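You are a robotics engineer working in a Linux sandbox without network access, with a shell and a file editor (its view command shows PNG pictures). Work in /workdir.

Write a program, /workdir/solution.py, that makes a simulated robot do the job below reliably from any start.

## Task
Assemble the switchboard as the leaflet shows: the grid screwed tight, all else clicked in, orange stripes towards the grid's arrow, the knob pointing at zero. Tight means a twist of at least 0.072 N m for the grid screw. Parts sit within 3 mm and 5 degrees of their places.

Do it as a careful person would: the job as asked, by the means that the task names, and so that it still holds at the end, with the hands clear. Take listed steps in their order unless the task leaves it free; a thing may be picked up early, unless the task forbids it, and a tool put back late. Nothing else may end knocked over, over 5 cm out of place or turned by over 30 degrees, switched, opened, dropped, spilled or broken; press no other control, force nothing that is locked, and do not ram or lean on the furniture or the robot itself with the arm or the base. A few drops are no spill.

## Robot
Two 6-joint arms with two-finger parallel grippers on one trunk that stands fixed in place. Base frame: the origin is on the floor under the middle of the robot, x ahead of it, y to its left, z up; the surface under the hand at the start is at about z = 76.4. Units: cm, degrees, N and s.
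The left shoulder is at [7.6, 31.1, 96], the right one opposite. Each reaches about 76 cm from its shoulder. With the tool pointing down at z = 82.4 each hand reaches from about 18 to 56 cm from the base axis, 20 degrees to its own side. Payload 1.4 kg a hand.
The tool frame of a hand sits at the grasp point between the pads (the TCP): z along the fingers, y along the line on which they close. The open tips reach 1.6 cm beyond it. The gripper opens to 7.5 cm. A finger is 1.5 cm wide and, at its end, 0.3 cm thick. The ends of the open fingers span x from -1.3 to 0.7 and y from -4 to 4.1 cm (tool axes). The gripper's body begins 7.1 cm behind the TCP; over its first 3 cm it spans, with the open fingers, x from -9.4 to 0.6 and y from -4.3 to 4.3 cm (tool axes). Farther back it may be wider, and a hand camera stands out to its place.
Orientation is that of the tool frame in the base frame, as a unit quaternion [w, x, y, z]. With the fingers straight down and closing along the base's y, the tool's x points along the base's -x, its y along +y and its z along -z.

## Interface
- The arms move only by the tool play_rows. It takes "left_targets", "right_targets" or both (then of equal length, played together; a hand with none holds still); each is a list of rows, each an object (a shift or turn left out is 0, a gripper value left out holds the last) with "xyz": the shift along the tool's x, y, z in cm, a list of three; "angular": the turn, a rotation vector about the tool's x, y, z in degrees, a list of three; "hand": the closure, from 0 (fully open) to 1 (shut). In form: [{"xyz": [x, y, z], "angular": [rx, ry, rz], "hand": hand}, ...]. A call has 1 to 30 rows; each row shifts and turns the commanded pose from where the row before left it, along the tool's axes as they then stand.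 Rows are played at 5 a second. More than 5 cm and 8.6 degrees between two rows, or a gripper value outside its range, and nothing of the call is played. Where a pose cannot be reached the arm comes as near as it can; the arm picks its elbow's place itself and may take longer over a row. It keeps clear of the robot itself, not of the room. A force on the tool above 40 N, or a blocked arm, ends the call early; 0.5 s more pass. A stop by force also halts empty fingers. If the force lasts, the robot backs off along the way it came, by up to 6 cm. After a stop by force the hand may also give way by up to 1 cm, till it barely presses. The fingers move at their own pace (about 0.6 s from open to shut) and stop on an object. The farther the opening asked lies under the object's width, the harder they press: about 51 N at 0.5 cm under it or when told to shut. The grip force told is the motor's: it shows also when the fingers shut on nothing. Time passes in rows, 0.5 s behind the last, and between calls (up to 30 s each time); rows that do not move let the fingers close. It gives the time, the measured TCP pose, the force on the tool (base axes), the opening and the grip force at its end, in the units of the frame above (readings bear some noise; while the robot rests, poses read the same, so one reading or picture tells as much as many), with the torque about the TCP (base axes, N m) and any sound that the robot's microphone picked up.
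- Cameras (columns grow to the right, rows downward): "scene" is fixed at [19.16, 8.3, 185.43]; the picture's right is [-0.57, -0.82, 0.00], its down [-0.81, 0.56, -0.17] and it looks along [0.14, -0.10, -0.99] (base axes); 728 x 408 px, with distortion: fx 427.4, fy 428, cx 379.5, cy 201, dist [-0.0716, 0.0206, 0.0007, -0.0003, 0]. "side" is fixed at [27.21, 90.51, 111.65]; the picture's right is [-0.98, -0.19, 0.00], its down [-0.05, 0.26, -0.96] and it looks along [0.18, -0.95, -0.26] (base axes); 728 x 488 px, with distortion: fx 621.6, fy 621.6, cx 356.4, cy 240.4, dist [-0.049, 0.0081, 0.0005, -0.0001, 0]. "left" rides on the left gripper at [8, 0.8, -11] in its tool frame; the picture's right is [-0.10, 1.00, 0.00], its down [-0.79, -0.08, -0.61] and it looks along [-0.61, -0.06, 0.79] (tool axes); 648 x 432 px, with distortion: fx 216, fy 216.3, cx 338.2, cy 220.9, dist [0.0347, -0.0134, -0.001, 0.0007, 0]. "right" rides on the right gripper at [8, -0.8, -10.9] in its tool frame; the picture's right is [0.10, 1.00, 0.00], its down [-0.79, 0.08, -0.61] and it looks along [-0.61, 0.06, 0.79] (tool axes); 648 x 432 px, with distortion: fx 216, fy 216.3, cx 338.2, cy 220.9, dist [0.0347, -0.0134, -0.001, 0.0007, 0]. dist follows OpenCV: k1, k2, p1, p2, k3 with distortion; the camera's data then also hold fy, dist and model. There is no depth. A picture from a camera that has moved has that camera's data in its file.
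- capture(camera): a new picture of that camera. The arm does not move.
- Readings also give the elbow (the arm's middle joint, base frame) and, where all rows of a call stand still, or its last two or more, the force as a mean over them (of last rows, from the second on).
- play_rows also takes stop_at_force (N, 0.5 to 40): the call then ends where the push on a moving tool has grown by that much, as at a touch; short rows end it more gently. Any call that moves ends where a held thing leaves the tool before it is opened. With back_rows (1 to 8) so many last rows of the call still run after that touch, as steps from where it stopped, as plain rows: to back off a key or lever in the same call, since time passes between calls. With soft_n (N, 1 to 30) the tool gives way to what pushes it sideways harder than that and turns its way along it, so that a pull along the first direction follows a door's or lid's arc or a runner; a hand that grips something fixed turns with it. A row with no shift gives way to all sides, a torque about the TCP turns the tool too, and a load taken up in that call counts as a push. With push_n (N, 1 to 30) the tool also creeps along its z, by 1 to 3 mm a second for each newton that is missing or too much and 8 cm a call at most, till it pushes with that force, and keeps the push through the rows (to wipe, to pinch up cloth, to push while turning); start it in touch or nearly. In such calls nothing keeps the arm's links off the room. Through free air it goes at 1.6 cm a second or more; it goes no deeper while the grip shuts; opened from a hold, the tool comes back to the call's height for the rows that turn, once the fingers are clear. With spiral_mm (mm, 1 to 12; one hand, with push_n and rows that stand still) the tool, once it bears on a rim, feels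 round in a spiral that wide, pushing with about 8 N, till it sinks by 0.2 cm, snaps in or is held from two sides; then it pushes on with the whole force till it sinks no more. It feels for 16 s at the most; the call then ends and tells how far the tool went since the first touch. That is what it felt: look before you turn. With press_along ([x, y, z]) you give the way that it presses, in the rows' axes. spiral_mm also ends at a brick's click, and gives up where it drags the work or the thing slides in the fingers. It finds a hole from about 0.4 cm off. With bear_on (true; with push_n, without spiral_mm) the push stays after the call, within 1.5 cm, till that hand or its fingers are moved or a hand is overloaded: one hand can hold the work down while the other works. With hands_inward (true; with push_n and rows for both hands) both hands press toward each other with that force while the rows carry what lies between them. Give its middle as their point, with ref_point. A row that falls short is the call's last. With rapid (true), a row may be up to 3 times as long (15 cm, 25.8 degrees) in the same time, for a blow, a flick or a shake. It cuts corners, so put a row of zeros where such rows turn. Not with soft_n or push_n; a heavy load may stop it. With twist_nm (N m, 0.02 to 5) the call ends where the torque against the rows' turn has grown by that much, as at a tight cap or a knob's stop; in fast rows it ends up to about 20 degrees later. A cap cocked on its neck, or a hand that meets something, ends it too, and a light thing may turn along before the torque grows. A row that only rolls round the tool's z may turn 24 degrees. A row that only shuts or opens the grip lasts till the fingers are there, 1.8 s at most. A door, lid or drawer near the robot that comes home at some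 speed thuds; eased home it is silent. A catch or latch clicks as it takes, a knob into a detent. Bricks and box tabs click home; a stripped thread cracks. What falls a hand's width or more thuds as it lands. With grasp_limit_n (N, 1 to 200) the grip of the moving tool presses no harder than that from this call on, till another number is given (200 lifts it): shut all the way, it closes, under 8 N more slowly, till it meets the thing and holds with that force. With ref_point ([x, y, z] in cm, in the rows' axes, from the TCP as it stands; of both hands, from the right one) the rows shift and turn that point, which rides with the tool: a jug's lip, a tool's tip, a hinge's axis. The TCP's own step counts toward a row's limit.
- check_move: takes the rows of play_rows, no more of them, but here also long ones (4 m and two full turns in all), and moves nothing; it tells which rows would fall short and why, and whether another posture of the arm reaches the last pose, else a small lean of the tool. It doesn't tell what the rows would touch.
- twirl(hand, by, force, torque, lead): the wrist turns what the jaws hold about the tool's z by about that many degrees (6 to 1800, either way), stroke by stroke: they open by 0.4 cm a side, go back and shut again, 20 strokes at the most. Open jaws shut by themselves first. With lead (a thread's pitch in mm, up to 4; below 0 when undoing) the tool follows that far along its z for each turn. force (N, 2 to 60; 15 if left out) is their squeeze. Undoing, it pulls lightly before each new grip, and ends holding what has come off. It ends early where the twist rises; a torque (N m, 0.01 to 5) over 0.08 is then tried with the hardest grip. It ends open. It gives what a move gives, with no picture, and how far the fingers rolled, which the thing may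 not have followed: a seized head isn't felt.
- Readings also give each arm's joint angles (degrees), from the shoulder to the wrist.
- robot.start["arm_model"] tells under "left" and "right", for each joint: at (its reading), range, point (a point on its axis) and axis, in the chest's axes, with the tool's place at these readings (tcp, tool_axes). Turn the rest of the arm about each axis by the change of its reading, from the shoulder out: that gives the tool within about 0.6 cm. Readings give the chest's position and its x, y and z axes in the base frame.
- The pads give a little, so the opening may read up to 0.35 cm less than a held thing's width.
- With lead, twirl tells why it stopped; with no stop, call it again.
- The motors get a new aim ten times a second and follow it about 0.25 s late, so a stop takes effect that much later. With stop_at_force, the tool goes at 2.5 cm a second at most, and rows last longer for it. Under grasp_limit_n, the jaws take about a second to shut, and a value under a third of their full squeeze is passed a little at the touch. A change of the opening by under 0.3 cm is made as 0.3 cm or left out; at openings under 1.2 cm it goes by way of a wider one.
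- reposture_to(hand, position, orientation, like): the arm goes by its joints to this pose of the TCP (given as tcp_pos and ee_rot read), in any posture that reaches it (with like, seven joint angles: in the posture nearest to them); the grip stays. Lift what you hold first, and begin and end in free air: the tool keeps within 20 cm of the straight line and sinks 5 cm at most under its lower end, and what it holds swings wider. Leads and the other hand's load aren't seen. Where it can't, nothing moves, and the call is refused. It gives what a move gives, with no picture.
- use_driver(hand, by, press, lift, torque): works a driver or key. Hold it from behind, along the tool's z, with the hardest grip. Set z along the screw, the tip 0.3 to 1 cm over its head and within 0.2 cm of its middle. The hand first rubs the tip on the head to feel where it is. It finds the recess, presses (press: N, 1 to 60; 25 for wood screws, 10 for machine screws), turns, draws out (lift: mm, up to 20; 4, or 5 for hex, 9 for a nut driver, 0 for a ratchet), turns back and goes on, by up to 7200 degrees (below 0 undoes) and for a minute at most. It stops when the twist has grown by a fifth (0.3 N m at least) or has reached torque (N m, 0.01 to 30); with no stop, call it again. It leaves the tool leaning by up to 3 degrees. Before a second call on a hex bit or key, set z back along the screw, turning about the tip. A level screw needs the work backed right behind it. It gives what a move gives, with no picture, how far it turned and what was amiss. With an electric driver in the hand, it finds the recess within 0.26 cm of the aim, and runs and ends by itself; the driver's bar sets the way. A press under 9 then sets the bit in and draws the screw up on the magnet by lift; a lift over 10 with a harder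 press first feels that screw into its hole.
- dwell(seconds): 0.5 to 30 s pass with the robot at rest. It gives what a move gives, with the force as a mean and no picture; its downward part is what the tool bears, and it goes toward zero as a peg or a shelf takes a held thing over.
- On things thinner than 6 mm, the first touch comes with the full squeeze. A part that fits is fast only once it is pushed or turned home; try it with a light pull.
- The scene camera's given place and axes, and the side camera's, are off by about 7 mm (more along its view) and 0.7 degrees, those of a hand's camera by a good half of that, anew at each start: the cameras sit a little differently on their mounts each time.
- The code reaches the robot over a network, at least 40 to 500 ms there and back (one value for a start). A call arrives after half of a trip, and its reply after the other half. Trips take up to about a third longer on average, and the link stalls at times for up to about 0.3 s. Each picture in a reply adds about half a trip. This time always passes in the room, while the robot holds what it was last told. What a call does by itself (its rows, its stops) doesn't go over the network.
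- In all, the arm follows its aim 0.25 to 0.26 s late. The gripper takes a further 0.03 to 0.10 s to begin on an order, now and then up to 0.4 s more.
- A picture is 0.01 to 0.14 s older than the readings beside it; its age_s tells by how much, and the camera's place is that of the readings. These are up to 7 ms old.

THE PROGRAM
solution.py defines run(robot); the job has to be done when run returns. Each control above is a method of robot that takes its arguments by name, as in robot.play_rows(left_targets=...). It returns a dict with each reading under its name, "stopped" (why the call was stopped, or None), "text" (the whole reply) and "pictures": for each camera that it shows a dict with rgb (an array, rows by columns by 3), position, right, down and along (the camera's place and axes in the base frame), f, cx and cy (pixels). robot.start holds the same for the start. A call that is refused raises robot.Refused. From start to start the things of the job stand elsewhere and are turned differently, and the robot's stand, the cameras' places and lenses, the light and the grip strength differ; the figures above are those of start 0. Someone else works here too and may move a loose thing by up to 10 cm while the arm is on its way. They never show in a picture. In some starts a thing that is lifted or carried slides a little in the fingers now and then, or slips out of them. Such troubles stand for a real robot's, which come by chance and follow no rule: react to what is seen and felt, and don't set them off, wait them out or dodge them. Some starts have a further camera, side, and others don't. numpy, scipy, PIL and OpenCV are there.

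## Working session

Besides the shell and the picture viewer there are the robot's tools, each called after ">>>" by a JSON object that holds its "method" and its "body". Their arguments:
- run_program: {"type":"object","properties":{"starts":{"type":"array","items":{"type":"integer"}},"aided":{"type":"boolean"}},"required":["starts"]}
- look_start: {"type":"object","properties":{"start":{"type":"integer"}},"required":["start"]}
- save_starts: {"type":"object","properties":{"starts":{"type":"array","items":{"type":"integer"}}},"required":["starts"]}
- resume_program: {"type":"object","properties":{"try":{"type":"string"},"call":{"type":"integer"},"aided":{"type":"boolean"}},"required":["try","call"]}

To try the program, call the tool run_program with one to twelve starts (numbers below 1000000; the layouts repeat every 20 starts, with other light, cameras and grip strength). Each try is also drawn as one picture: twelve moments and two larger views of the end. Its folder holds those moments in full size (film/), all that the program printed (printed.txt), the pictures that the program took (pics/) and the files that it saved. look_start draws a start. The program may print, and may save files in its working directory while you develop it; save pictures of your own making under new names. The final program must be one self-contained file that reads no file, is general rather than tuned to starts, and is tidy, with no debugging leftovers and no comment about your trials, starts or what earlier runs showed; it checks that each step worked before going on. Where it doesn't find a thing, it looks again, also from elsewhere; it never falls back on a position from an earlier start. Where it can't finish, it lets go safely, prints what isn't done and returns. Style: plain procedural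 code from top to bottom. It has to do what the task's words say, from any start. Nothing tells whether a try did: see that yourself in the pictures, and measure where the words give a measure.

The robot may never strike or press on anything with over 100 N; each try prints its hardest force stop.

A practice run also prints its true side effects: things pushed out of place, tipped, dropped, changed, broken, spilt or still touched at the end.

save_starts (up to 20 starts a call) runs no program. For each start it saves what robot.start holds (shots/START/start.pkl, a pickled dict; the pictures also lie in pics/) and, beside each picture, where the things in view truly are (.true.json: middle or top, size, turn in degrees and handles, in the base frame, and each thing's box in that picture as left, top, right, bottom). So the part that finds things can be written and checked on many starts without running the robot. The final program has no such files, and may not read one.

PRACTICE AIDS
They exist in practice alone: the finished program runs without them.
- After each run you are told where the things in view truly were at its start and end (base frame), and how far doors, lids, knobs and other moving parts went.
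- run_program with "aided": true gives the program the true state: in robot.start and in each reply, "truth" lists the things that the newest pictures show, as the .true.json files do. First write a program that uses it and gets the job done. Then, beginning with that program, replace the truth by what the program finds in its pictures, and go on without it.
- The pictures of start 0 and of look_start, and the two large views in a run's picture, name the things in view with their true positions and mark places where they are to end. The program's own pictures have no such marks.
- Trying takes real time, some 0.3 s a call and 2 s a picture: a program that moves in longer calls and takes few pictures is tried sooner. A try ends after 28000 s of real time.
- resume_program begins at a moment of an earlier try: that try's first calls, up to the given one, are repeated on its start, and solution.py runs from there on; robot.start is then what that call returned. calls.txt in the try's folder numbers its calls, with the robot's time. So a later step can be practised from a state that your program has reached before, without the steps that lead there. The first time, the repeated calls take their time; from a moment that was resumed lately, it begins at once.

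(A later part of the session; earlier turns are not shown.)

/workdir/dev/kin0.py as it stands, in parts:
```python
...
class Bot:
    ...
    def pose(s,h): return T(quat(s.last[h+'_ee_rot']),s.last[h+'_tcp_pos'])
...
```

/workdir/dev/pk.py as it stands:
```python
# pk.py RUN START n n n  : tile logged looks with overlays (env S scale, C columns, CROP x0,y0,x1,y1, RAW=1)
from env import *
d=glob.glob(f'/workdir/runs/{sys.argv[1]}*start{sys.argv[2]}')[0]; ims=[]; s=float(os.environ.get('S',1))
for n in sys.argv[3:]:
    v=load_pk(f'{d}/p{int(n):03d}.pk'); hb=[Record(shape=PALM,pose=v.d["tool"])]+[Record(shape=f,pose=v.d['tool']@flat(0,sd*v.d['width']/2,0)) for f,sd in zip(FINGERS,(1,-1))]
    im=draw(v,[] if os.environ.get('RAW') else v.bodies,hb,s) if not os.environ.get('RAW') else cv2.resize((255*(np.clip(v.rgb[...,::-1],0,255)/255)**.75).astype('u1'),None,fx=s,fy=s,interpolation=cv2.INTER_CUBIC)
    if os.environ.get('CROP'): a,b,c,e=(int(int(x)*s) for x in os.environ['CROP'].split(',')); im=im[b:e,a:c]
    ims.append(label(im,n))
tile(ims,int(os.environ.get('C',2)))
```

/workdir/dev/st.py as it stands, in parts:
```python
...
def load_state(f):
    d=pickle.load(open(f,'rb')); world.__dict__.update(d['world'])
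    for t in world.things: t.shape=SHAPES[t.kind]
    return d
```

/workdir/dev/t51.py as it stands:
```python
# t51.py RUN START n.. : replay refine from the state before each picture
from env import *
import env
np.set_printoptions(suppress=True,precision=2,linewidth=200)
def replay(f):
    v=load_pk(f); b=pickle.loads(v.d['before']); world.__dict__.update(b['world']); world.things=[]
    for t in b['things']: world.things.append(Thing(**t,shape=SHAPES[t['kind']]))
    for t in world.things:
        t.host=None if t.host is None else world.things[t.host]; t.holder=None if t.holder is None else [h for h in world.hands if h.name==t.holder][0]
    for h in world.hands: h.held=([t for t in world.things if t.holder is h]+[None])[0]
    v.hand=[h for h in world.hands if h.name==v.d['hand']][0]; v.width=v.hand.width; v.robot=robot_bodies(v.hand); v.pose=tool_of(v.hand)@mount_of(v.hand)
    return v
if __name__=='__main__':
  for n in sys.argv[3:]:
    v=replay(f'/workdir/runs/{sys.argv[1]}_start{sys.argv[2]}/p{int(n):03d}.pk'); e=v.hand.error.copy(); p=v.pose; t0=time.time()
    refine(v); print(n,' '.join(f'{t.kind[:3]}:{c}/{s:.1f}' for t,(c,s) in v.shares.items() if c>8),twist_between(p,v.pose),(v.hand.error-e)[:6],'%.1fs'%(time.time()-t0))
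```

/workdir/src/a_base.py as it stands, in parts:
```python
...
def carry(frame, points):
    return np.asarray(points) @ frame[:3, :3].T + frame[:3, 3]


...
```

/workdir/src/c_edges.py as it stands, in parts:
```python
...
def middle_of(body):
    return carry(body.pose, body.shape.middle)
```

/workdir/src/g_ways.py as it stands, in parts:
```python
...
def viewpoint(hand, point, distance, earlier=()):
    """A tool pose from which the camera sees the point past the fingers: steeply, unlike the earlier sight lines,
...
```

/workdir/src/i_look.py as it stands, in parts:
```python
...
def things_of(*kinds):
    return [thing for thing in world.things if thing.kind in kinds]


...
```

View /workdir/v/t.png

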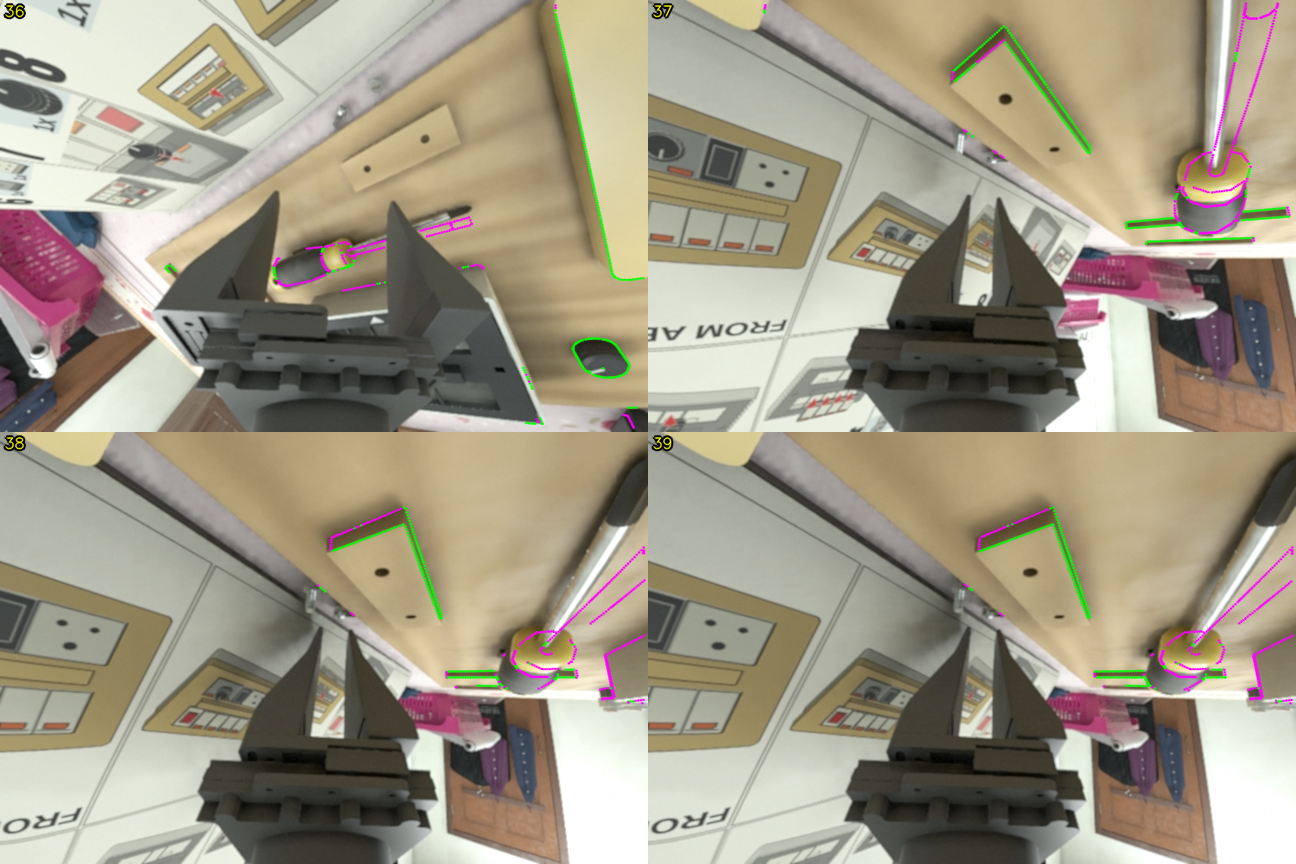

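```bash
cd /workdir; X="ALL OFF" L=60 W=200 ./sec 046 135 screw 1; echo; L=26 W=200 ./sec 046 135 screw 2
```

```text
c160 FIT screw
c164 inspect True screw[68.3, -25.5, 77.5] yaw 41 tilt 76 TRUE d[-0.07 -0.28 0.12] yaw 2 tilt 78
c164 plan right stage cost 8.6 tilt 40 hold 116 w0.8 open 2.4 pad [0.33 1.42] lean 0 away [-1.7 -1.49 2.67] rest [33.84 0.75 76.57] 78
c166 refit 0.63 cov 91 [0.11 -0.08 -0.03 0.04 -0.03 -0.78]
c169 refit 0.62 cov 87 [-0.03 0.13 0.06 -0.02 -0. 0.85]
c172 take True w 0.72 g 55.7 slip [0.14 0. 0.08 0. -0.24 0.] TRUE d[-0.19 -0.11 0.08] yaw -26 tilt 80
c178 set_down screw[34.1, 1.5, 76.7] yaw 73 tilt 78
c182 inspect True screw[34.0, 0.9, 76.7] yaw 73 tilt 79 TRUE d[0.08 -0.12 0.11] yaw 37 tilt 78
c182 plan left HOME cost 4.5 tilt 43 hold 36 w0.8 open 2.4 pad [0.33 1.42] lean 8 away [0. 0. 3.5]
c185 refit 0.59 cov 91 [0.04 -0.18 0.16 0.09 -0.03 0.]
c187 afresh rocker [-0.04 -0.17 -0.02 -0.01 -0.01 0.48] 79/0.73
c187 refit 0.40 cov 85 [-0.01 -0. -0.04 0.18 -0.05 -0.]
c192 take True w 0.77 g 55.9 slip [-0.01 0. -0.06 -0. 0.24 0.] TRUE d[-0.03 0.07 -0.07] yaw 35 tilt 79
c193 said: stopped in row 5 (left hand): the held thing left the tool
c193 travel FAILED left
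c193 line_up False off [-14.62 4.51 -2.15 -27.68 -86.13 -132.52] TRUE d[-5.75 -6.98 -1.43] yaw -77 tilt 82
c193 put_home False off [-14.62 4.51 -2.15 -49.73 67.88 83.91] TRUE d[-5.75 -6.98 -1.43] yaw -77 tilt 82
c193 seek screw
c197 seek -> True
c197 screw[47.7, -7.9, 78.0] yaw -80 tilt 79 TRUE d[-18.5 1.47 -1.23] yaw -73 tilt 78
c200 . p68 r gri:301/0.3 MISSED grid 
c202 inspect False screw[47.7, -7.9, 78.0] yaw -80 tilt 79 TRUE d[-18.47 1.5 -1.23] yaw -73 tilt 78
c202 seek screw
c206 seek -> True
c206 screw[29.3, -6.5, 76.8] yaw -84 tilt 74 TRUE d[-0.05 0.07 -0.03] yaw -73 tilt 78
c210 inspect True screw[29.3, -6.3, 76.7] yaw -85 tilt 77 TRUE d[-0.07 -0.08 0.07] yaw -73 tilt 78
c210 plan right HOME cost 2.5 tilt 49 hold 28 w0.8 open 2.4 pad [0.33 1.42] lean 8 away [0. 0. 3.5]
c212 refit 0.86 cov 97 [-0.06 0.06 0.13 0.21 0.01 -0.]
c216 . p76 r box:39/0.2 MISSED box 
c216 refit 0.90 cov 89 [0.07 -0.03 0.04 0.17 -0.09 0.]
c221 take True w 0.77 g 56.2 slip [0.05 0. 0.01 0. 0.03 -0.] TRUE d[0.02 -0.14 -0.04] yaw -73 tilt 78
c223 refit 0.77 cov 89 [0.04 -0.03 -0.01 0. 0. 0.]
c226 press 4 lev [-1. 10. 0.] drift 0.19 bend 0.7 F 3 h 0.74
c227 felt TRUE d[-0.21 0.17 0.01] yaw -0 tilt 8
c230 refit 0.73 cov 85 [-0. 0.01 -0.01 0. 0. 0.]
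c233 refit 0.72 cov 83 [0. 0.01 -0.01 0. 0. 0.]
c236 refit 0.74 cov 80 [0.02 -0.01 -0. 0. 0. 0.]
c236 line_up True off [-0.01 0.1 1.2 0.03 -0.09 0.18] TRUE d[-0.08 0.08 0.04] yaw -0 tilt 9
c241 press 4 lev [-1. 10. 0.] drift 0.06 bend 0.4 F 3 h 0.01
c241 ST pressed [0.1 -0.1 0.5] 8
c242 ST opened [-10.1 19.7 -2.8] 78
c243 ST risen [-10.9 19.9 -2.9] 78
c243 put_home True off [-0. 0. 0. 0. -0. 0.] TRUE d[-11.22 19.89 -3.35] yaw -91 tilt 78
c243 FIT screw -> True cpu 99

c243 FIT screw
c244 . p81 l gri:119/0.4 
c245 . p82 l gri:118/0.4 
c245 inspect False screw[72.4, -16.5, 76.7] yaw -68 tilt 78 TRUE d[-0.6 -0.33 0.95] yaw 145 tilt 78
c245 seek screw
c249 seek -> True
c249 screw[72.4, -16.7, 76.7] yaw -72 tilt 77 TRUE d[-0.51 -0.02 0.95] yaw 145 tilt 78
c251 inspect False screw[72.4, -16.7, 76.7] yaw -72 tilt 77 TRUE d[-0.51 -0.04 0.93] yaw 145 tilt 78
c251 seek screw
c255 seek -> True
c255 screw[44.4, -17.6, 78.3] yaw 87 tilt 78 TRUE d[27.47 0.88 -0.65] yaw 145 tilt 78
c259 . p90 r gri:361/0.4 
c259 inspect False screw[44.4, -17.6, 78.3] yaw 87 tilt 78 TRUE d[27.47 0.86 -0.64] yaw 145 tilt 78
c259 seek screw
c263 seek -> True
c263 screw[44.5, -15.0, 78.2] yaw 87 tilt 78 TRUE d[27.41 -1.68 -0.52] yaw 145 tilt 78
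c267 inspect False screw[44.5, -15.0, 78.2] yaw 87 tilt 78 TRUE d[27.39 -1.69 -0.51] yaw 145 tilt 78
c267 seek screw
c271 seek -> True
c271 screw[45.3, -18.7, 78.4] yaw -66 tilt 52 TRUE d[26.6 1.94 -0.68] yaw 145 tilt 78
c275 inspect False screw[45.3, -18.7, 78.4] yaw -66 tilt 52 TRUE d[26.58 1.94 -0.69] yaw 145 tilt 78
c275 seek screw
c279 seek -> True
c279 screw[72.4, -16.7, 76.7] yaw -70 tilt 77 TRUE d[-0.53 -0.01 0.95] yaw 145 tilt 78
c281 inspect False screw[72.4, -16.7, 76.7] yaw -70 tilt 77 TRUE d[-0.52 -0.03 0.94] yaw 145 tilt 78
c281 seek screw
```

```bash
cd /workdir; S=1 RAW=1 python3 dev/pk.py 046 135 81 82; ./fn screw_at offers_at seeds_of fit_screw grey_patches; cat dev/t70.py
```

```text
def screw_at(seed, evidences, height_at):
    """The screw that best fits the grey outlines near the seed: lying, on its head, leaning, or in the strip."""
    patches, steps, starts, found = grey_patches(seed, evidences, 1.2), np.linspace(-0.7, 0.7, 6), [], []
    for tilt, lowest, leeway in ((78, 0, 2), (180, 0, 2), (40, -0.6, 15), (115, 0.6, 15)):
        states = lattice(seed[0] + steps, seed[1] + steps, [0], [tilt], range(0, 360, 360 if tilt == 180 else 20))
        states[:, 2] = height_at(screw_frames(states) @ (0, 0, lowest, 1))
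        misses = screw_misfit(screw_frames(states), np.zeros((1, 2 * len(patches))), patches)
        in_leaflet = gaps(screw_frames(states)[:, :3] @ (0, 0, -0.8, 1), scenery()[-1:]) < -0.25
        starts.append((states[((misses ** 2).sum(1) + 1e4 * in_leaflet).argmin()], (1, 1, 0.06, leeway, 50), 1 + leeway / 70))
    starts += [(np.r_[hole, 0, 0], (0.12, 0.12, 0.05, 1, 1), 0.7)
               for hole in carry(world.things[0].pose, STRIP_HOLES) if norm(hole - seed) < 1.3]
    for start, doubts, odds in starts:
        found.append(fit_screw(lambda states: screw_frames(start + states * doubts), np.zeros(5), patches, 0.06))
        found[-1].cost *= odds
    return min(found, key=lambda each: each.cost)

def offers_at(seed, wanted, evidences, bodies, hunches=()):
    """The best pose near the seed for each of the wanted kinds, from the pictures that show the most there.
    Hunches are bodies whose poses are tried as well."""
    probe = Record(shape=SHAPES["knob"], pose=pose(seed))
    near = [each for each in evidences if in_picture(each.view, carry(inv(each.view.pose), seed), -20)]
    near = sorted(near, key=lambda each: -np.count_nonzero(each.gains[STEEL].ravel()[covered_by(probe, each)[0]]))[:3]
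    if not near:
        return []
    height_at = relief([body for body in bodies if body is not SHELF], seed,
                       2 + 1.8 * max(body.shape.radius for body in wanted), 0.2)
    if wanted[0].kind == "screw":
        offer, drivers = screw_at(seed, near, height_at), [body for body in bodies if getattr(body, "kind", "") == "driver"]
        return [offer] * int(convincing(offer) and offer.second > 15 and gaps(middle_of(offer)[None], drivers)[0] > 1)
    offers = [offer for body in {body.kind: body for body in wanted}.values()
              for offer in best_poses(body, seed, near, height_at) if offer.total > 0.2 * offer.covered]
    least = 0.5 * max((offer.total for offer in offers), default=0)
    offers = [offer for offer in offers if offer.total > least]
    offers += [Record(kind=body.kind, shape=body.shape, pose=body.pose, covered=exact_support(body, near)[1]) for body in hunches]
    return [offer for offer in (turned_right(offer, near, bodies, height_at) for offer in offers) if convincing(offer)]

def seeds_of(wanted, evidences, count):
    """The places where the most of the wanted bodies' paints shows unexplained."""
    radius = np.mean([body.shape.radius for body in wanted])
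    paints = np.unique(np.concatenate([body.shape.paints for body in wanted]))
    cell, corner = min(0.4, radius / 4), np.array([5.0, -75.0])
    heap, seen = np.zeros((2, int(88 / cell), int(150 / cell)), np.float32)
    for each in evidences:
        gain = each.gains[np.r_[2 * paints, 2 * paints + 1]].max(0)
        depth = np.minimum(each.depth, 200) + min(0.45 * radius, 1.6) / np.minimum(each.rays[..., 2], -0.2)
        cells = ((each.view.pose[:2, 3] + each.rays[..., :2] * depth[..., None] - corner) / cell).astype(int)
        near = depth < 45 if radius > 1 else depth * norm(each.rays, axis=-1) < 31
        good = (gain != 0) & near & ((cells >= 0) & (cells < heap.shape)).all(-1)
        np.add.at(heap, tuple(cells[good].T), np.maximum(gain[good] - 0.5, 0))
        np.add.at(seen, tuple(cells[good].T), 1)
    heap, seen = (cv2.GaussianBlur(each, (0, 0), 0.42 * radius / cell) for each in (heap, seen))
    heap, seeds = heap / (seen + (0.25 if radius > 1 else 5)), []
    while len(seeds) < count and heap.max() > 0.02:
        row, column = np.unravel_index(heap.argmax(), heap.shape)
        seeds.append(np.r_[corner + cell * (np.array([row, column]) + 0.5), BOARD_Z + 0.3 * min(radius, 4)])
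        cv2.circle(heap, (int(column), int(row)), int(1.15 * radius / cell), 0, -1)
    return seeds

def fit_screw(frames_of, start, patches, camera_doubt, fat=0.0):
    """Fit a screw whose pose follows from a few numbers, each in units of its doubt."""
    count, grey = len(start), np.concatenate([patch[2] for patch in patches])
    state = np.r_[start, np.zeros(2 * len(patches))]
    for _ in range(9):
        states = state + 0.02 * np.eye(len(state) + 1, len(state), -1)
        frames = frames_of(states[:, :count])
        miss = screw_misfit(frames, camera_doubt * states[:, count:], patches, fat) / 0.6
        slopes = (miss[1:] - miss[0]) / 0.02
        state = state - np.linalg.solve(slopes @ slopes.T + 1.5 * np.eye(len(state)), slopes @ miss[0] + state)
    shape, cover = SHAPES["screw"], 0.6 * miss[0] + grey
    totals = [4 * some.sum() for some in np.split(cover * (grey - 0.25), np.cumsum([len(patch[2]) for patch in patches]))]
    return Record(kind="screw", shape=shape, pose=frames[0] @ pose(-shape.middle), cost=miss[0] @ miss[0] + state @ state,
                  covered=cover.sum(), total=sum(totals), second=sorted(totals)[-2],
                  share=cover @ grey / (cover @ cover + (1 - cover) @ np.maximum(2 * grey - 1, 0) + 3))

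def grey_patches(point, evidences, leeway):
    """For each picture: the camera's pose, the sight lines that pass near the point unhindered,
    and how steel-grey each looks."""
    patches = []
    for each in evidences:
        rays, gain = unit(each.rays.reshape(-1, 3)), each.gains[STEEL].ravel()
        line, free = point - each.view.pose[:3, 3], (each.depth * norm(each.rays, axis=-1)).ravel()
        near = (norm(np.cross(rays, line), axis=1) < 1.7) & (gain != 0) & (free > norm(line) - leeway)
        patches.append((each.view.pose, np.float32(rays[near]), 0.5 + gain[near] / 4))
    return patches

# t70.py RUN START KIND n n : replay inspect (n = first of the two pictures)
from t51 import *
d=f'/workdir/runs/{sys.argv[1]}_start{sys.argv[2]}'
def views_of(d,ns):
    views=[]
    for n in ns:
        v=replay(f'{d}/p{int(n):03d}.pk'); v.pose=v.d['pose']; balance(v); views.append(v)
    for t in world.things: t.duds=[]
    return views,world.things[pickle.loads(views[0].d['before'])['ignore'][0]]
if __name__=='__main__':
  for n in sys.argv[3:]:
    views,thing=views_of(d,(int(n),int(n)+1)); it=iter(views); env.look_at=lambda *a,**k:next(it)
    old=env.offers_at
    def oa(seed,*a):
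        r=old(seed,*a); print('  seed',seed[:2].round(1),[(o.kind[:3],middle_of(o).round(1).tolist(),round(angle_between(o.pose[:3,2],UP)),round(o.total),round(o.covered),round(o.share,2)) for o in r]); return r
    env.offers_at=oa; print(n,thing.kind,middle_of(thing),[t['centre'] for t in views[0].d['truth'] if NAMES.get(t['name'])==thing.kind]); print('  ->',env.inspect(thing)); env.offers_at=old
```

View /workdir/v/t.png

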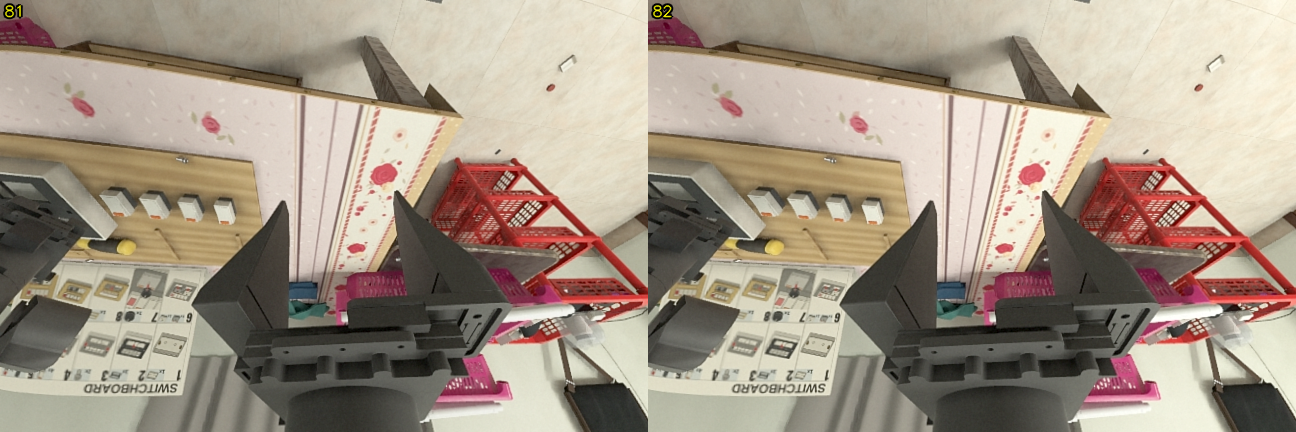

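```bash
cd /workdir; cat src/i_look.py
```

```text
# ---------------------------------------------------------------- looking at things, and looking for them

LEVEL = np.array([1, 1, 0.1, 0.3, 0.3, 6])
SLIDE = np.array([0.8, 0.8, 0, 0, 0, 4])
SEATED = np.array([0.05, 0.05, 0.03, 0.3, 0.3, 0.5])
UNSEATED = np.array([0.12, 0.12, 0.25, 2, 2, 0.8])
SLIP = np.array([0.8, 0.04, 0.5, 1.5, 7, 1.5])
LOOKALIKES = (("rocker", "indicator", "fuse"), ("socket", "regulator"))
OVERVIEW = ((0, 4), (-2, 27), (-12, -8), (-8, -28), (8, -18))


def things_of(*kinds):
    return [thing for thing in world.things if thing.kind in kinds]


def find_board(views):
    """The pose of the rectangle of the board's size that is the most wood-coloured against its surroundings."""
    x, y = np.meshgrid(np.arange(-5, 95, 0.5), np.arange(-75, 75, 0.5), indexing="ij")
    points, yellows, counts = np.stack([x, y, np.full_like(x, BOARD_Z)], -1), 0, 0.2
    for view in views:
        colour, rays = np.log(sample(view.rgb, project(view, points)) + 6), points - view.pose[:3, 3]
        shown, yellow = in_picture(view, carry(inv(view.pose), points)), colour[..., 1] - colour[..., 2]
        if len(views) > 1:
            shown &= (unit(rays)[..., 2] < -0.4) & (cast(view.robot, view.pose[:3, 3], rays.reshape(-1, 3))[0] > 1).reshape(x.shape)
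        cloth = np.percentile(yellow[shown], 25) if len(views) == 1 else TONES[2 * PAINT["cloth"], 2]
        yellows, counts = yellows + shown * (np.clip(yellow - cloth, 0, 0.24) - 0.12), counts + shown
    x_near, y_near = np.meshgrid(*[np.arange(-46, 46.1, 0.5)] * 2, indexing="ij")
    best = []
    for yaw in np.arange(-20, 20.1, 0.5):
        along = np.stack([x_near, y_near], -1) @ turn((0, 0, yaw))[:2, :2]
        out = (np.abs(along) - SHAPES["board"].high[:2]).max(-1)
        mask = np.clip(-out, -0.5, 0.5) * np.where(out > -3, out < 2.5, 0.15)
        score = cv2.filter2D(np.float32(yellows / counts), -1, np.float32(mask), borderType=cv2.BORDER_CONSTANT)
        best.append((score.max(), x.ravel()[score.argmax()], y.ravel()[score.argmax()], BOARD_Z, yaw))
    score, *place = max(best)
    return flat(*place) if score > 25 else None


def found_share(view, group):
    """Fit a group of things to the picture: for each the count of edge points and the share of them that was found."""
    return dict(zip(group, zip(*fit_things(view, group)))) if group else {}


def overall(shares):
    count, share = np.reshape(list(shares), (-1, 2)).T
    return count.sum(), count @ share / max(count.sum(), 1)


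def fit_afresh(view, group):
    """Fit a group that shows poorly, as it is and as if it had slid more and more, and keep the best, or none.
    In the fingers a part slides sooner than it tips."""
    memory, outcomes, root = remember(), [], group[0]
    for slack in (0, 0.4, 1, 2.4)[:3 + (root.holder is not None)]:
        restore(memory)
        if root.holder is None:
            loosen(root, slack * (SLIDE if root.kind in ("board", "box") else 0.8 * LEVEL))
        else:
            loosen(root, SLIP * np.repeat((min(slack, 1), slack ** 2 / 6), 3))
        for part in group[1:]:
            loosen(part, 0.12 * slack * LEVEL)
        shares = found_share(view, group)
        outcomes.append((overall(shares.values())[1] - 0.13 * np.sqrt(slack), shares, remember()))
        if outcomes[-1][0] > 0.66:
            break
    score, shares, state = max(outcomes, key=lambda outcome: outcome[0])
    restore(state if score > 0.42 else memory)
    return shares if score > 0.42 else {thing: (count, 0) for thing, (count, _) in shares.items()}


def agreement(view, groups):
    """The mean share of edges found, over the groups at rest that show well; None unless there are several."""
    counts = [overall(view.shares[thing] for thing in group) for group in groups if group[0].holder is None]
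    shares = [share for count, share in counts if count >= 30]
    return np.mean(shares) if len(shares) > 1 else None


def doubt_arm(view, groups, memory):
    """Where most things show off their places at once, try whether the arm's error has been misjudged instead.

    Returns the state from before the picture, with more doubt of the arm if that explains the picture."""
    before, shares, after = agreement(view, groups), view.shares, remember()
    view.all_off = before is not None and before < 0.5
    for slack in (0.25, 0.6) if view.all_off else ():
        restore(memory)
        world.doubt[view.hand.slot, view.hand.slot] += np.diag((slack * ERROR_DOUBT) ** 2)
        doubtful, view.shares = remember(), found_share(view, list(shares))
        if (agreement(view, groups) or 0) > max(0.6, before + 0.2):
            return doubtful
    restore(after)
    view.shares = shares
    return memory


def refine(view, ignore=()):
    """Refine all poses by a picture. view.seen and view.missed list what showed as it should, and what did not."""
    things = [thing for thing in scenery(ignore)[:-3]
              if thing.holder in (None, view.hand) and thing.kind not in ("driver", "screw")]
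    groups = [[thing for thing in family(root) if thing in things] for root in things if root.host is None]
    for root, *_ in groups:
        loosen(root, 0.015 * LEVEL if root.holder is None else 0.06 * SLIP)
    memory, view.shares = remember(), found_share(view, things)
    memory = doubt_arm(view, groups, memory)
    counts = [overall(view.shares[thing] for thing in group) for group in groups]
    poor = [(count, group) for group, (count, share) in zip(groups, counts)
            if count >= 8 and share < 0.64 or any(view.shares[thing][0] > 150 and view.shares[thing][1] < 0.6 for thing in group)]
    if poor:
        restore(memory)
        view.shares.update(found_share(view, [thing for thing in things if not any(thing in group for _, group in poor)]))
    for count, group in sorted(poor, key=lambda each: -each[0]):
        if count >= 45 or group[0].holder is not None:
            view.shares.update(fit_afresh(view, group))
    view.seen = [thing for thing, (count, share) in view.shares.items() if count >= 8 and share > 0.38]
    view.missed = [thing for thing, (count, share) in view.shares.items() if count >= 30 and share <= 0.38]


def look(hand, ignore=()):
    """Take a picture and refine by it. If all seems off, the arm may still have been settling: look once more."""
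    view = take_view(hand)
    memory = remember()
    refine(view, ignore)
    if view.all_off:
        restore(memory)
        play(hand, [{}] * 3)
        view = take_view(hand)
        refine(view, ignore)
    return view


def look_at(point, distance, earlier=(), ignore=()):
    """Bring a camera to where it sees the point, unlike the earlier views if it can, and look."""
    lines, offers = [unit(point - view.pose[:3, 3]) for view in earlier], []
    for hand in world.hands:
        cost, tool = viewpoint(hand, point, distance, lines)
        cost += 0.8 * hand.parked + norm(point - hand.shoulder[:3, 3]) / 12 + 5 * (hand.held is not None)
        offers.append((cost, hand, tool))
    _, hand, tool = min(offers, key=lambda offer: offer[0])
    if tool is not None:
        travel(hand, tool, None if hand.held else FULL_OPENING)
    view = look(hand, ignore)
    balance(view)
    return view


def whole(thing):
    """A thing and all that sits in it, as one body."""
    parts = family(thing)
    shape = thing.shape if len(parts) == 1 else solid(*[
        piece(carry(inv(thing.pose) @ part.pose, each.corners), list(PAINTS)[each.paint])
        for part in parts for each in part.shape.pieces])
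    return Record(kind=thing.kind, shape=shape, thing=thing)


def take_find(thing, offer):
    """Box and plate look the same either way round; they count as facing the way they did."""
    flip = thing.kind in ("box", "plate") and offer.pose[:3, 0] @ thing.pose[:3, 0] < 0
    put(thing, offer.pose @ flat(0, 0, 0, 180 * flip), 0.7 * pose_doubts(offer))
    if thing.kind == "driver":
        thing.shape = offer.shape = DRIVER_WITH_BERTH


def find_in(views, things):
    """Search the pictures for those of the things that are lost, the large ones first."""
    fineness = dict(tones=[STEEL]) if things[0].kind == "screw" else dict(stride=2)
    evidences = [evidence(view, scenery(), **fineness) for view in views]
    for kinds in (["box"], ["grid"], ["plate"], ["driver"], sum(LOOKALIKES, ()), ["knob"], ["screw"]):
        wanted = [whole(thing) for thing in things if thing.lost and thing.kind in kinds]
        if wanted:
            seeds = [seed for seed in seeds_of(wanted, evidences, len(wanted) + 7)
                     if all(norm(seed[:2] - dud[:2]) > wanted[0].shape.radius for dud in wanted[0].thing.duds)]
            for body, offer in search(wanted, evidences, scenery(), seeds):
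                take_find(body.thing, offer)
                explain(evidences, offer)
    return not any(thing.lost and thing.kind != "driver" for thing in things)


def lose(thing):
    for part in family(thing):
        part.lost = True


def seek(things, near=None):
    """Look for things: round a point first, then all over the board, then from close by."""
    board, tiny = world.things[0], things[0].kind == "screw"
    for thing in things:
        lose(thing)
    tours = [([carry(board.pose, (*spot, 0)) for spot in OVERVIEW], 29)] * (not tiny)
    tours += [([carry(board.pose, (x, y, 0)) for y in ys], 20)
              for x, ys in ((14, (10, -6, -22)), (-2, (-30, -14, 2)), (-16, (2, -16, -34)), (6, (20, 34)), (-14, (34, 18)))]
    if near is not None:
        tours = [([near, near], 18 if tiny else 26)] * 2 + tours
    earlier = []
    for points, distance in tours:
        for point in points:
            earlier.append(look_at(point, distance, earlier if point is near else ()))
        if find_in(earlier[-max(len(points), 4):], things):
            return True
    return False


def inspect(thing):
    """Look at a loose thing closely from two sides and settle how it lies. Tells whether it is there."""
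    views, middle, body = [], middle_of(thing), whole(thing)
    for _ in range(2):
        views.append(look_at(middle, 14 + body.shape.radius, views, ignore=family(thing)))
    others, stride = scenery(family(thing)), 1 + (body.shape.radius > 6)
    evidences = [evidence(view, others, window_round(view, middle, body.shape.radius + 2.5), stride) for view in views]
    rivals = [Record(kind=kind, shape=SHAPES[kind]) for kinds in LOOKALIKES if thing.kind in kinds for kind in kinds]
    seeds = [seed for seed in seeds_of([body], evidences, 3 * (thing.kind == "screw")) if norm((seed - middle)[:2]) < 2.8]
    seed = min(seeds, key=lambda seed: norm(seed - middle), default=middle)
    offers = offers_at(seed, rivals or [body], evidences, others, [thing])
    best = max((offer for offer in offers if offer.kind == thing.kind), key=worth, default=None)
    rival = max(offers, key=lambda offer: offer.total * (1 if offer.kind == thing.kind else 0.93), default=None)
    if rival is not None and rival.kind != thing.kind:
        # Two modules have been taken for each other.
        loose = [other for other in things_of(rival.kind) if other.host is None]
        if len(loose) == 1 and rival.share > 0.6:
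            take_find(loose[0], rival)
        return False
    if best is None or best.share < 0.45 and best.total < 1.5 * best.covered:
        return False
    take_find(thing, best)
    return True


def sight(hand, part):
    """Look from where the hand is and refine the poses; tells whether the part shows about where it was thought."""
    world.view = view = look(hand)
    if part.kind != "screw":
        return part in view.seen
    balance(view)
    found = refit_screw(part, view)
    hidden, held = found.covered < 30, part.holder is not None
    if found.share > (0.65 if held else 0.5) and not hidden:
        part.pose, part.grip = found.pose, inv(tool_of(hand)) @ found.pose
    return found.share > 0.25 or hidden or held


def faces_right(part, view):
    """Whether the picture shows the part's markings where they are thought to be, rather than on another side."""
    balance(view)
    evidences = [evidence(view, scenery([part]), window_round(view, middle_of(part), part.shape.radius + 1))]
    totals = [exact_support(Record(shape=part.shape, pose=part.pose @ flat(0, 0, 0, yaw)), evidences)[0]
              for yaw in (0, *(range(20, 341, 20) if part.kind == "knob" else [180]))]
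    return part.kind not in VARIANTS or totals[0] > max(totals[1:]) - 10


def learn_arm(hand, point):
    """Learn how a hand's camera sits, and from pictures of the box near the point how its arm is off."""
    board, box = world.things[:2]
    views = []
    for distance in (25, 22, 24, 20, 26, 23):
        _, tool = viewpoint(hand, point, distance, [unit(point - view.pose[:3, 3]) for view in views])
        if tool is None or not travel(hand, tool, FULL_OPENING):
            continue
        hand.calibrated = hand.calibrated or calibrate_camera(hand)
        if box.lost:
            view = take_view(hand)
            balance(view)
            if find_in([view], [box]):
                put(box, flat(*box.pose[:2, 3], BOARD_Z, yaw_of(box.pose)), (2.5, 2.5, 0.02, 0.05, 0.05, 4))
                fit_things(view, [box])
        views.append(look(hand, [board]))
        if sum(box in view.seen for view in views) >= 3 and hand.calibrated:
            return True
    return False


def get_ready():
    """Find the board and the box, and get to know both arms. Tells whether that has worked."""
    for hand in world.hands:
        park(hand)
    frame = find_board([make_view(world.robot.capture(camera="scene")["pictures"]["scene"])])
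    for hand in world.hands:
        if frame is None:
            travel(hand, pointing((42, 0.3 * hand.shoulder[1, 3], 112), 0, -15), FULL_OPENING)
            frame = find_board([take_view(hand)])
    if frame is None:
        return False
    board, point = add_thing("board", frame, np.zeros(6)), carry(frame, (-5, 0, 0))
    for kind in ("box", "grid", "plate", "driver", "knob", "screw", "screw") + 3 * ("rocker",) + sum(LOOKALIKES, ()):
        add_thing(kind, frame, np.zeros(6)).lost = True
    for hand in sorted(world.hands, key=lambda hand: norm(hand.shoulder[:3, 3] - point)):
        if not learn_arm(hand, point) and not (find_box() and learn_arm(hand, middle_of(world.things[1]))):
            return False
    frame = find_board([look_at(carry(frame, (0, y, 0)), 29, ignore=[board]) for y in (-27, 0, 27)])
    put(board, board.pose if frame is None else frame, (0.6, 0.6, 0.01, 0.03, 0.03, 0.6))
    return True
```

```bash
cd /workdir; cat src/g_ways.py; grep -E "c24[3-9]|c25[01] " runs/046_start135/log.txt | cut -c1-150
```

```text
# ---------------------------------------------------------------- finding free ways for a hand

def lattice(*axes):
    return np.array(list(itertools.product(*axes)), float)


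def along_edges(pieces, spacing):
    points = [np.linspace(a, b, 2 + int(norm(b - a) / spacing)) for part in pieces for a, b in part.edges]
    return np.unique(np.vstack(points).round(2), axis=0)


FINGER_POINTS = np.vstack([along_edges(FINGERS[0].pieces[:1], 0.7), along_edges(FINGERS[0].pieces[1:], 2.0)])
PALM_POINTS = np.vstack([lattice(np.linspace(-9.6, 1, 7), np.linspace(-5, 5, 7), [-6.2]),
                         lattice((-9.6, -4.3, 1), (-5, 0, 5), [-10]), lattice((-8, -1), (-3.5, 3.5), (-14, -19))])
CAMERA_POINTS = lattice((-1.6, 0, 1.6), (-1.6, 0, 1.6), (0.2, -3.2))
HEADROOM = Record(shape=SHAPES["table"], pose=flat(0, 0, BOARD_Z + 4.7))


def obstacles(*but):
    return scenery(but + tuple(hand.held for hand in world.hands))


def gaps(points, bodies, most=4.0):
    """Each point's distance from the nearest body, up to a limit."""
    result = np.full(len(points), most)
    low, high = points.min(0) - most, points.max(0) + most
    for body in bodies:
        shape, middle = body.shape, middle_of(body)
        if norm(middle - np.clip(middle, low, high)) > shape.radius:
            continue
        local = (points - body.pose[:3, 3]) @ body.pose[:3, :3]
        near = np.flatnonzero(np.maximum(shape.low - local, local - shape.high).max(1) < result)
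        if len(near):
            heights = shape.planes[:, :3] @ local[near].T.astype(np.float32) + shape.planes[:, 3:]
            result[near] = np.minimum(result[near], np.maximum.reduceat(heights, shape.first).min(0))
    return result


def hand_points(hand, opening):
    """Points all over the hand, and the berth that each wants: it grows away from the fingertips."""
    finger = FINGER_POINTS + (0, opening / 2, 0)
    points = np.vstack([finger, finger * (1, -1, 1), PALM_POINTS, carry(hand.mount, CAMERA_POINTS)])
    return points, 0.055 * norm(points[:, [0, 2]] - (0, 1.6), axis=1) - 0.03


def clearance(hand, tools, opening, bodies, load=None, most=1.5):
    """For each tool pose, the least gap between the hand with its load and the bodies, less the berth."""
    points, berth = hand_points(hand, opening)
    if load is not None:
        carried = carry(load.grip, along_edges(load.shape.pieces, 2.5)[::1 + len(load.shape.pieces) // 4])
        points, berth = np.vstack([points, carried]), np.r_[berth, np.zeros(len(carried))]
    least = []
    for batch in np.array_split(tools, 1 + len(tools) // 200):
        placed = points @ np.swapaxes(batch[:, :3, :3], 1, 2) + batch[:, None, :3, 3]
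        least.append((gaps(placed.reshape(-1, 3), bodies, most).reshape(len(batch), -1) - berth).min(1))
    return np.concatenate(least)


def lifted_joints(hand, tool, height):
    """The joints with the tool about that much higher; it moves in or out where the arm cannot go straight up."""
    inward = unit((hand.shoulder[:3, 3] - tool[:3, 3]) * (1, 1, 0))
    shifts = [height * (share * UP + back * inward) for share in (1, 0.7, 0.4, 0) for back in (0, 0.3, 0.6, -0.3)]
    joints = joints_for(hand, poses(tool[:3, 3] + shifts[:-3], tool[:3, :3]))
    return joints[np.argmax(joint_room(joints) > min(2.5, joint_room(joints[-1]) - 0.1))]


def sweep(hand, start, end):
    """Joints along the even way from one posture to another, spaced so that each step makes one row."""
    fine = np.linspace(start, end, 80)
    tools = arm_pose(fine)
    cosine = (np.einsum("nij,nij->n", tools[1:, :3, :3], tools[:-1, :3, :3]) - 1) / 2
    rows = np.r_[0, np.cumsum(np.maximum(norm(np.diff(tools[:, :3, 3], axis=0), axis=1) / 4.4,
                                         np.degrees(np.arccos(np.clip(cosine, -1, 1))) / 8.2) + 1e-9)]
    return start + np.outer(np.interp(np.linspace(0, rows[-1], int(rows[-1]) + 2), rows, np.linspace(0, 1, 80)), end - start)


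def route(hand, goal, opening):
    """Rows that rise as far as needed, cross over and come down at the goal. Long ways pass over everything."""
    ends, bodies = (tool_of(hand), goal), obstacles()
    bodies += [HEADROOM] * int(norm(ends[0][:2, 3] - goal[:2, 3]) > 10)
    width = hand.width if opening is None else max(opening, hand.width)

    def room(joints):
        return clearance(hand, true_pose(hand, np.array(joints)), width, bodies, hand.held, 4.0)

    steps = [[lifted_joints(hand, end, height) for height in (0, 1.5, 3, 5, 7, 10, 14)] for end in ends]
    steps = [joints[np.argmax(np.minimum(room(joints), 1.2)):] for joints in steps]
    for extra in range(5):
        way = sweep(hand, *(joints[min(extra, len(joints) - 1)] for joints in steps))
        from_ends = np.minimum(np.arange(len(way)), np.arange(len(way))[::-1])
        if (room(way) > np.minimum(1.1 + 0.5 * from_ends, 2.4)).all():
            break
    rise = between(ends[0], true_pose(hand, way[0]), 2.5) if norm(way[0] - hand.joints) > 0.5 else []
    fall = between(true_pose(hand, way[-1]), goal, 2.0)
    rows = rows_through(hand, np.vstack([joints_for(hand, rise + [true_pose(hand, way[0])])[:-1], way[1:],
                                         joints_for(hand, fall)]))
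    # The forearm sinks after its motor with a delay, so a way that bends the elbow ends with a pause.
    rows += [{} for _ in range(min(int((joints_for(hand, goal)[2] - way[:, 2].min()) / 7), 5))]
    if opening is not None:
        rows[min(len(rise), len(rows) - 1)]["hand"] = closure(opening)
    return rows


def travel(hand, goal, opening=None):
    """Take the hand to a pose, with the other one out of the way; tells whether it got there with its load."""
    if hand.parked:
        hand.parked = False
        for other in world.hands:
            if other is not hand and not other.parked:
                park(other)
    for _ in range(3):
        done = play(hand, route(hand, goal, opening))
        if let_fall(hand):
            return False
        if done and norm(tool_of(hand)[:3, 3] - goal[:3, 3]) < 1.5:
            return True
    return False


def let_fall(hand):
    """Tells whether the hand has just lost its load, which then counts as lost below the hand."""
    part = hand.held
    if part is None or hand.width > 0.5 * hand.held_width:
        return False
    set_holder(part, None)
    part.pose, part.lost = shifted(part.pose, (BOARD_Z + 1 - middle_of(part)[2]) * UP), True
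    return True


def park(hand):
    """Out of the other hand's way, and out of the scene camera's."""
    side = np.sign(hand.shoulder[1, 3])
    hand.parked = False
    travel(hand, pointing((26, 37 * side, 99), 15 * side, 10))
    hand.parked = True


def viewpoint(hand, point, distance, earlier=()):
    """A tool pose from which the camera sees the point past the fingers: steeply, unlike the earlier sight lines,
    and not far from where the hand is. Returns its cost and the pose."""
    yaw, pitch, lean, ahead, scale = lattice(range(-180, 180, 20), range(-30, 60, 12), (-20, 0, 20), (0, 14, 28), (1, 1.25)).T
    axes, mount = pointing((0, 0, 0), yaw, pitch, lean)[:, :3, :3], mount_of(hand)
    rays = np.einsum("nij,nj->ni", axes, turns(1, -ahead)[:, :, 2])
    eyes = point - distance * scale[:, None] * rays
    tools = poses(eyes - axes @ mount[:3, 3], axes)
    joints = joints_for(hand, tools)
    cost = ((np.degrees(np.arccos(np.clip(-rays[:, 2], -1, 1))) / 28) ** 2 + 3 * (scale - 1) + (ahead == 0) * 0.2
            + np.abs(joints - hand.joints).max(1) / 110 + np.where(joint_room(joints) > 4, 0, np.inf))
    for line in earlier:
        cost += 2.5 * np.maximum(1 - np.degrees(np.arccos(np.clip(rays @ line, -1, 1))) / 38, 0)
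    order, bodies = np.argsort(cost)[:np.isfinite(cost).sum()], obstacles()
    for first in range(0, min(len(order), 600), 30):
        some = order[first:first + 30]
        for index in some[clearance(hand, tools[some], FULL_OPENING, bodies, hand.held, 3.0) > 1.3]:
            depth, which, _, _ = cast(bodies, eyes[index], rays[index][None])
            if depth[0] > distance * scale[index] - 0.6 or norm(middle_of(bodies[which[0]]) - point) < 1.5:
                return cost[index], tools[index]
    return np.inf, None
  400 c243      ST risen [-10.9  19.9  -2.9] 78
  400 c243    put_home True off [-0.  0.  0.  0. -0.  0.]  TRUE d[-11.22  19.89  -3.35] yaw -91 tilt 78
  400 c243  FIT screw -> True cpu 99
  400 c243  == state 243screw
  400 c243  FIT screw
  400 c244      . p81 l gri:119/0.4 
  400 c245      . p82 l gri:118/0.4 
  400 c245    inspect False screw[72.4, -16.5, 76.7] yaw -68 tilt 78  TRUE d[-0.6  -0.33  0.95] yaw 145 tilt 78
  400 c245    seek screw
  403 c247      . p83 r  
  405 c249      . p84 r  
  405 c249    seek -> True
  405 c249       screw[72.4, -16.7, 76.7] yaw -72 tilt 77  TRUE d[-0.51 -0.02  0.95] yaw 145 tilt 78
  405 c250      . p85 l  
  405 c251      . p86 l  
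  405 c251    inspect False screw[72.4, -16.7, 76.7] yaw -72 tilt 77  TRUE d[-0.51 -0.04  0.93] yaw 145 tilt 78
  405 c251    seek screw
```

```bash
cd /workdir/dev; cat st.py ed.py; cat > t97.py <<'E'
from st import *
load_state('/workdir/runs/046_start135/243screw.state')
s=[t for t in things_of('screw') if t.host is None][0]; p=middle_of(s); print(p, world.things[0].pose[:3,3], carry(inv(world.things[0].pose),p))
for lift in (0,1,2):
  for d in (15,18,21):
    r=[viewpoint(h,p+lift*UP,d) for h in world.hands]; print(lift,d,[round(c,1) for c,_ in r])
E
python3 t97.py; cd ..; S=2 RAW=1 CROP=170,60,500,260 python3 dev/pk.py 046 135 83 84
```

```text
from env import *
import env
np.set_printoptions(suppress=True,linewidth=200,precision=2)
env.Thing.__module__='env'
def load_state(f):
    d=pickle.load(open(f,'rb')); world.__dict__.update(d['world'])
    for t in world.things: t.shape=SHAPES[t.kind]
    return d
def sub(f,a,b,n=1):
    f='/workdir/src/'+f if '/' not in f else f
    s=open(f).read(); assert s.count(a)>=1,(f,a); open(f,'w').write(s.replace(a,b,n))
def func(f,name,new):
    import re
    f='/workdir/src/'+f; s=open(f).read(); m=re.search(r'^def %s\(.*?(?=^\n\n|\Z)'%name,s,re.S|re.M); assert m,name
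    open(f,'w').write(s[:m.start()]+new.strip('\n')+'\n'+s[m.end():])
[ 72.4  -16.47  76.71] [ 55.11 -12.35  77.25] [17.24 -4.3  -0.53]
0 15 [inf, inf]
0 18 [inf, np.float64(1.7)]
0 21 [inf, np.float64(1.3)]
1 15 [inf, np.float64(4.9)]
1 18 [inf, np.float64(1.7)]
1 21 [inf, np.float64(1.3)]
2 15 [inf, np.float64(4.9)]
2 18 [inf, np.float64(1.7)]
2 21 [inf, np.float64(0.9)]
```

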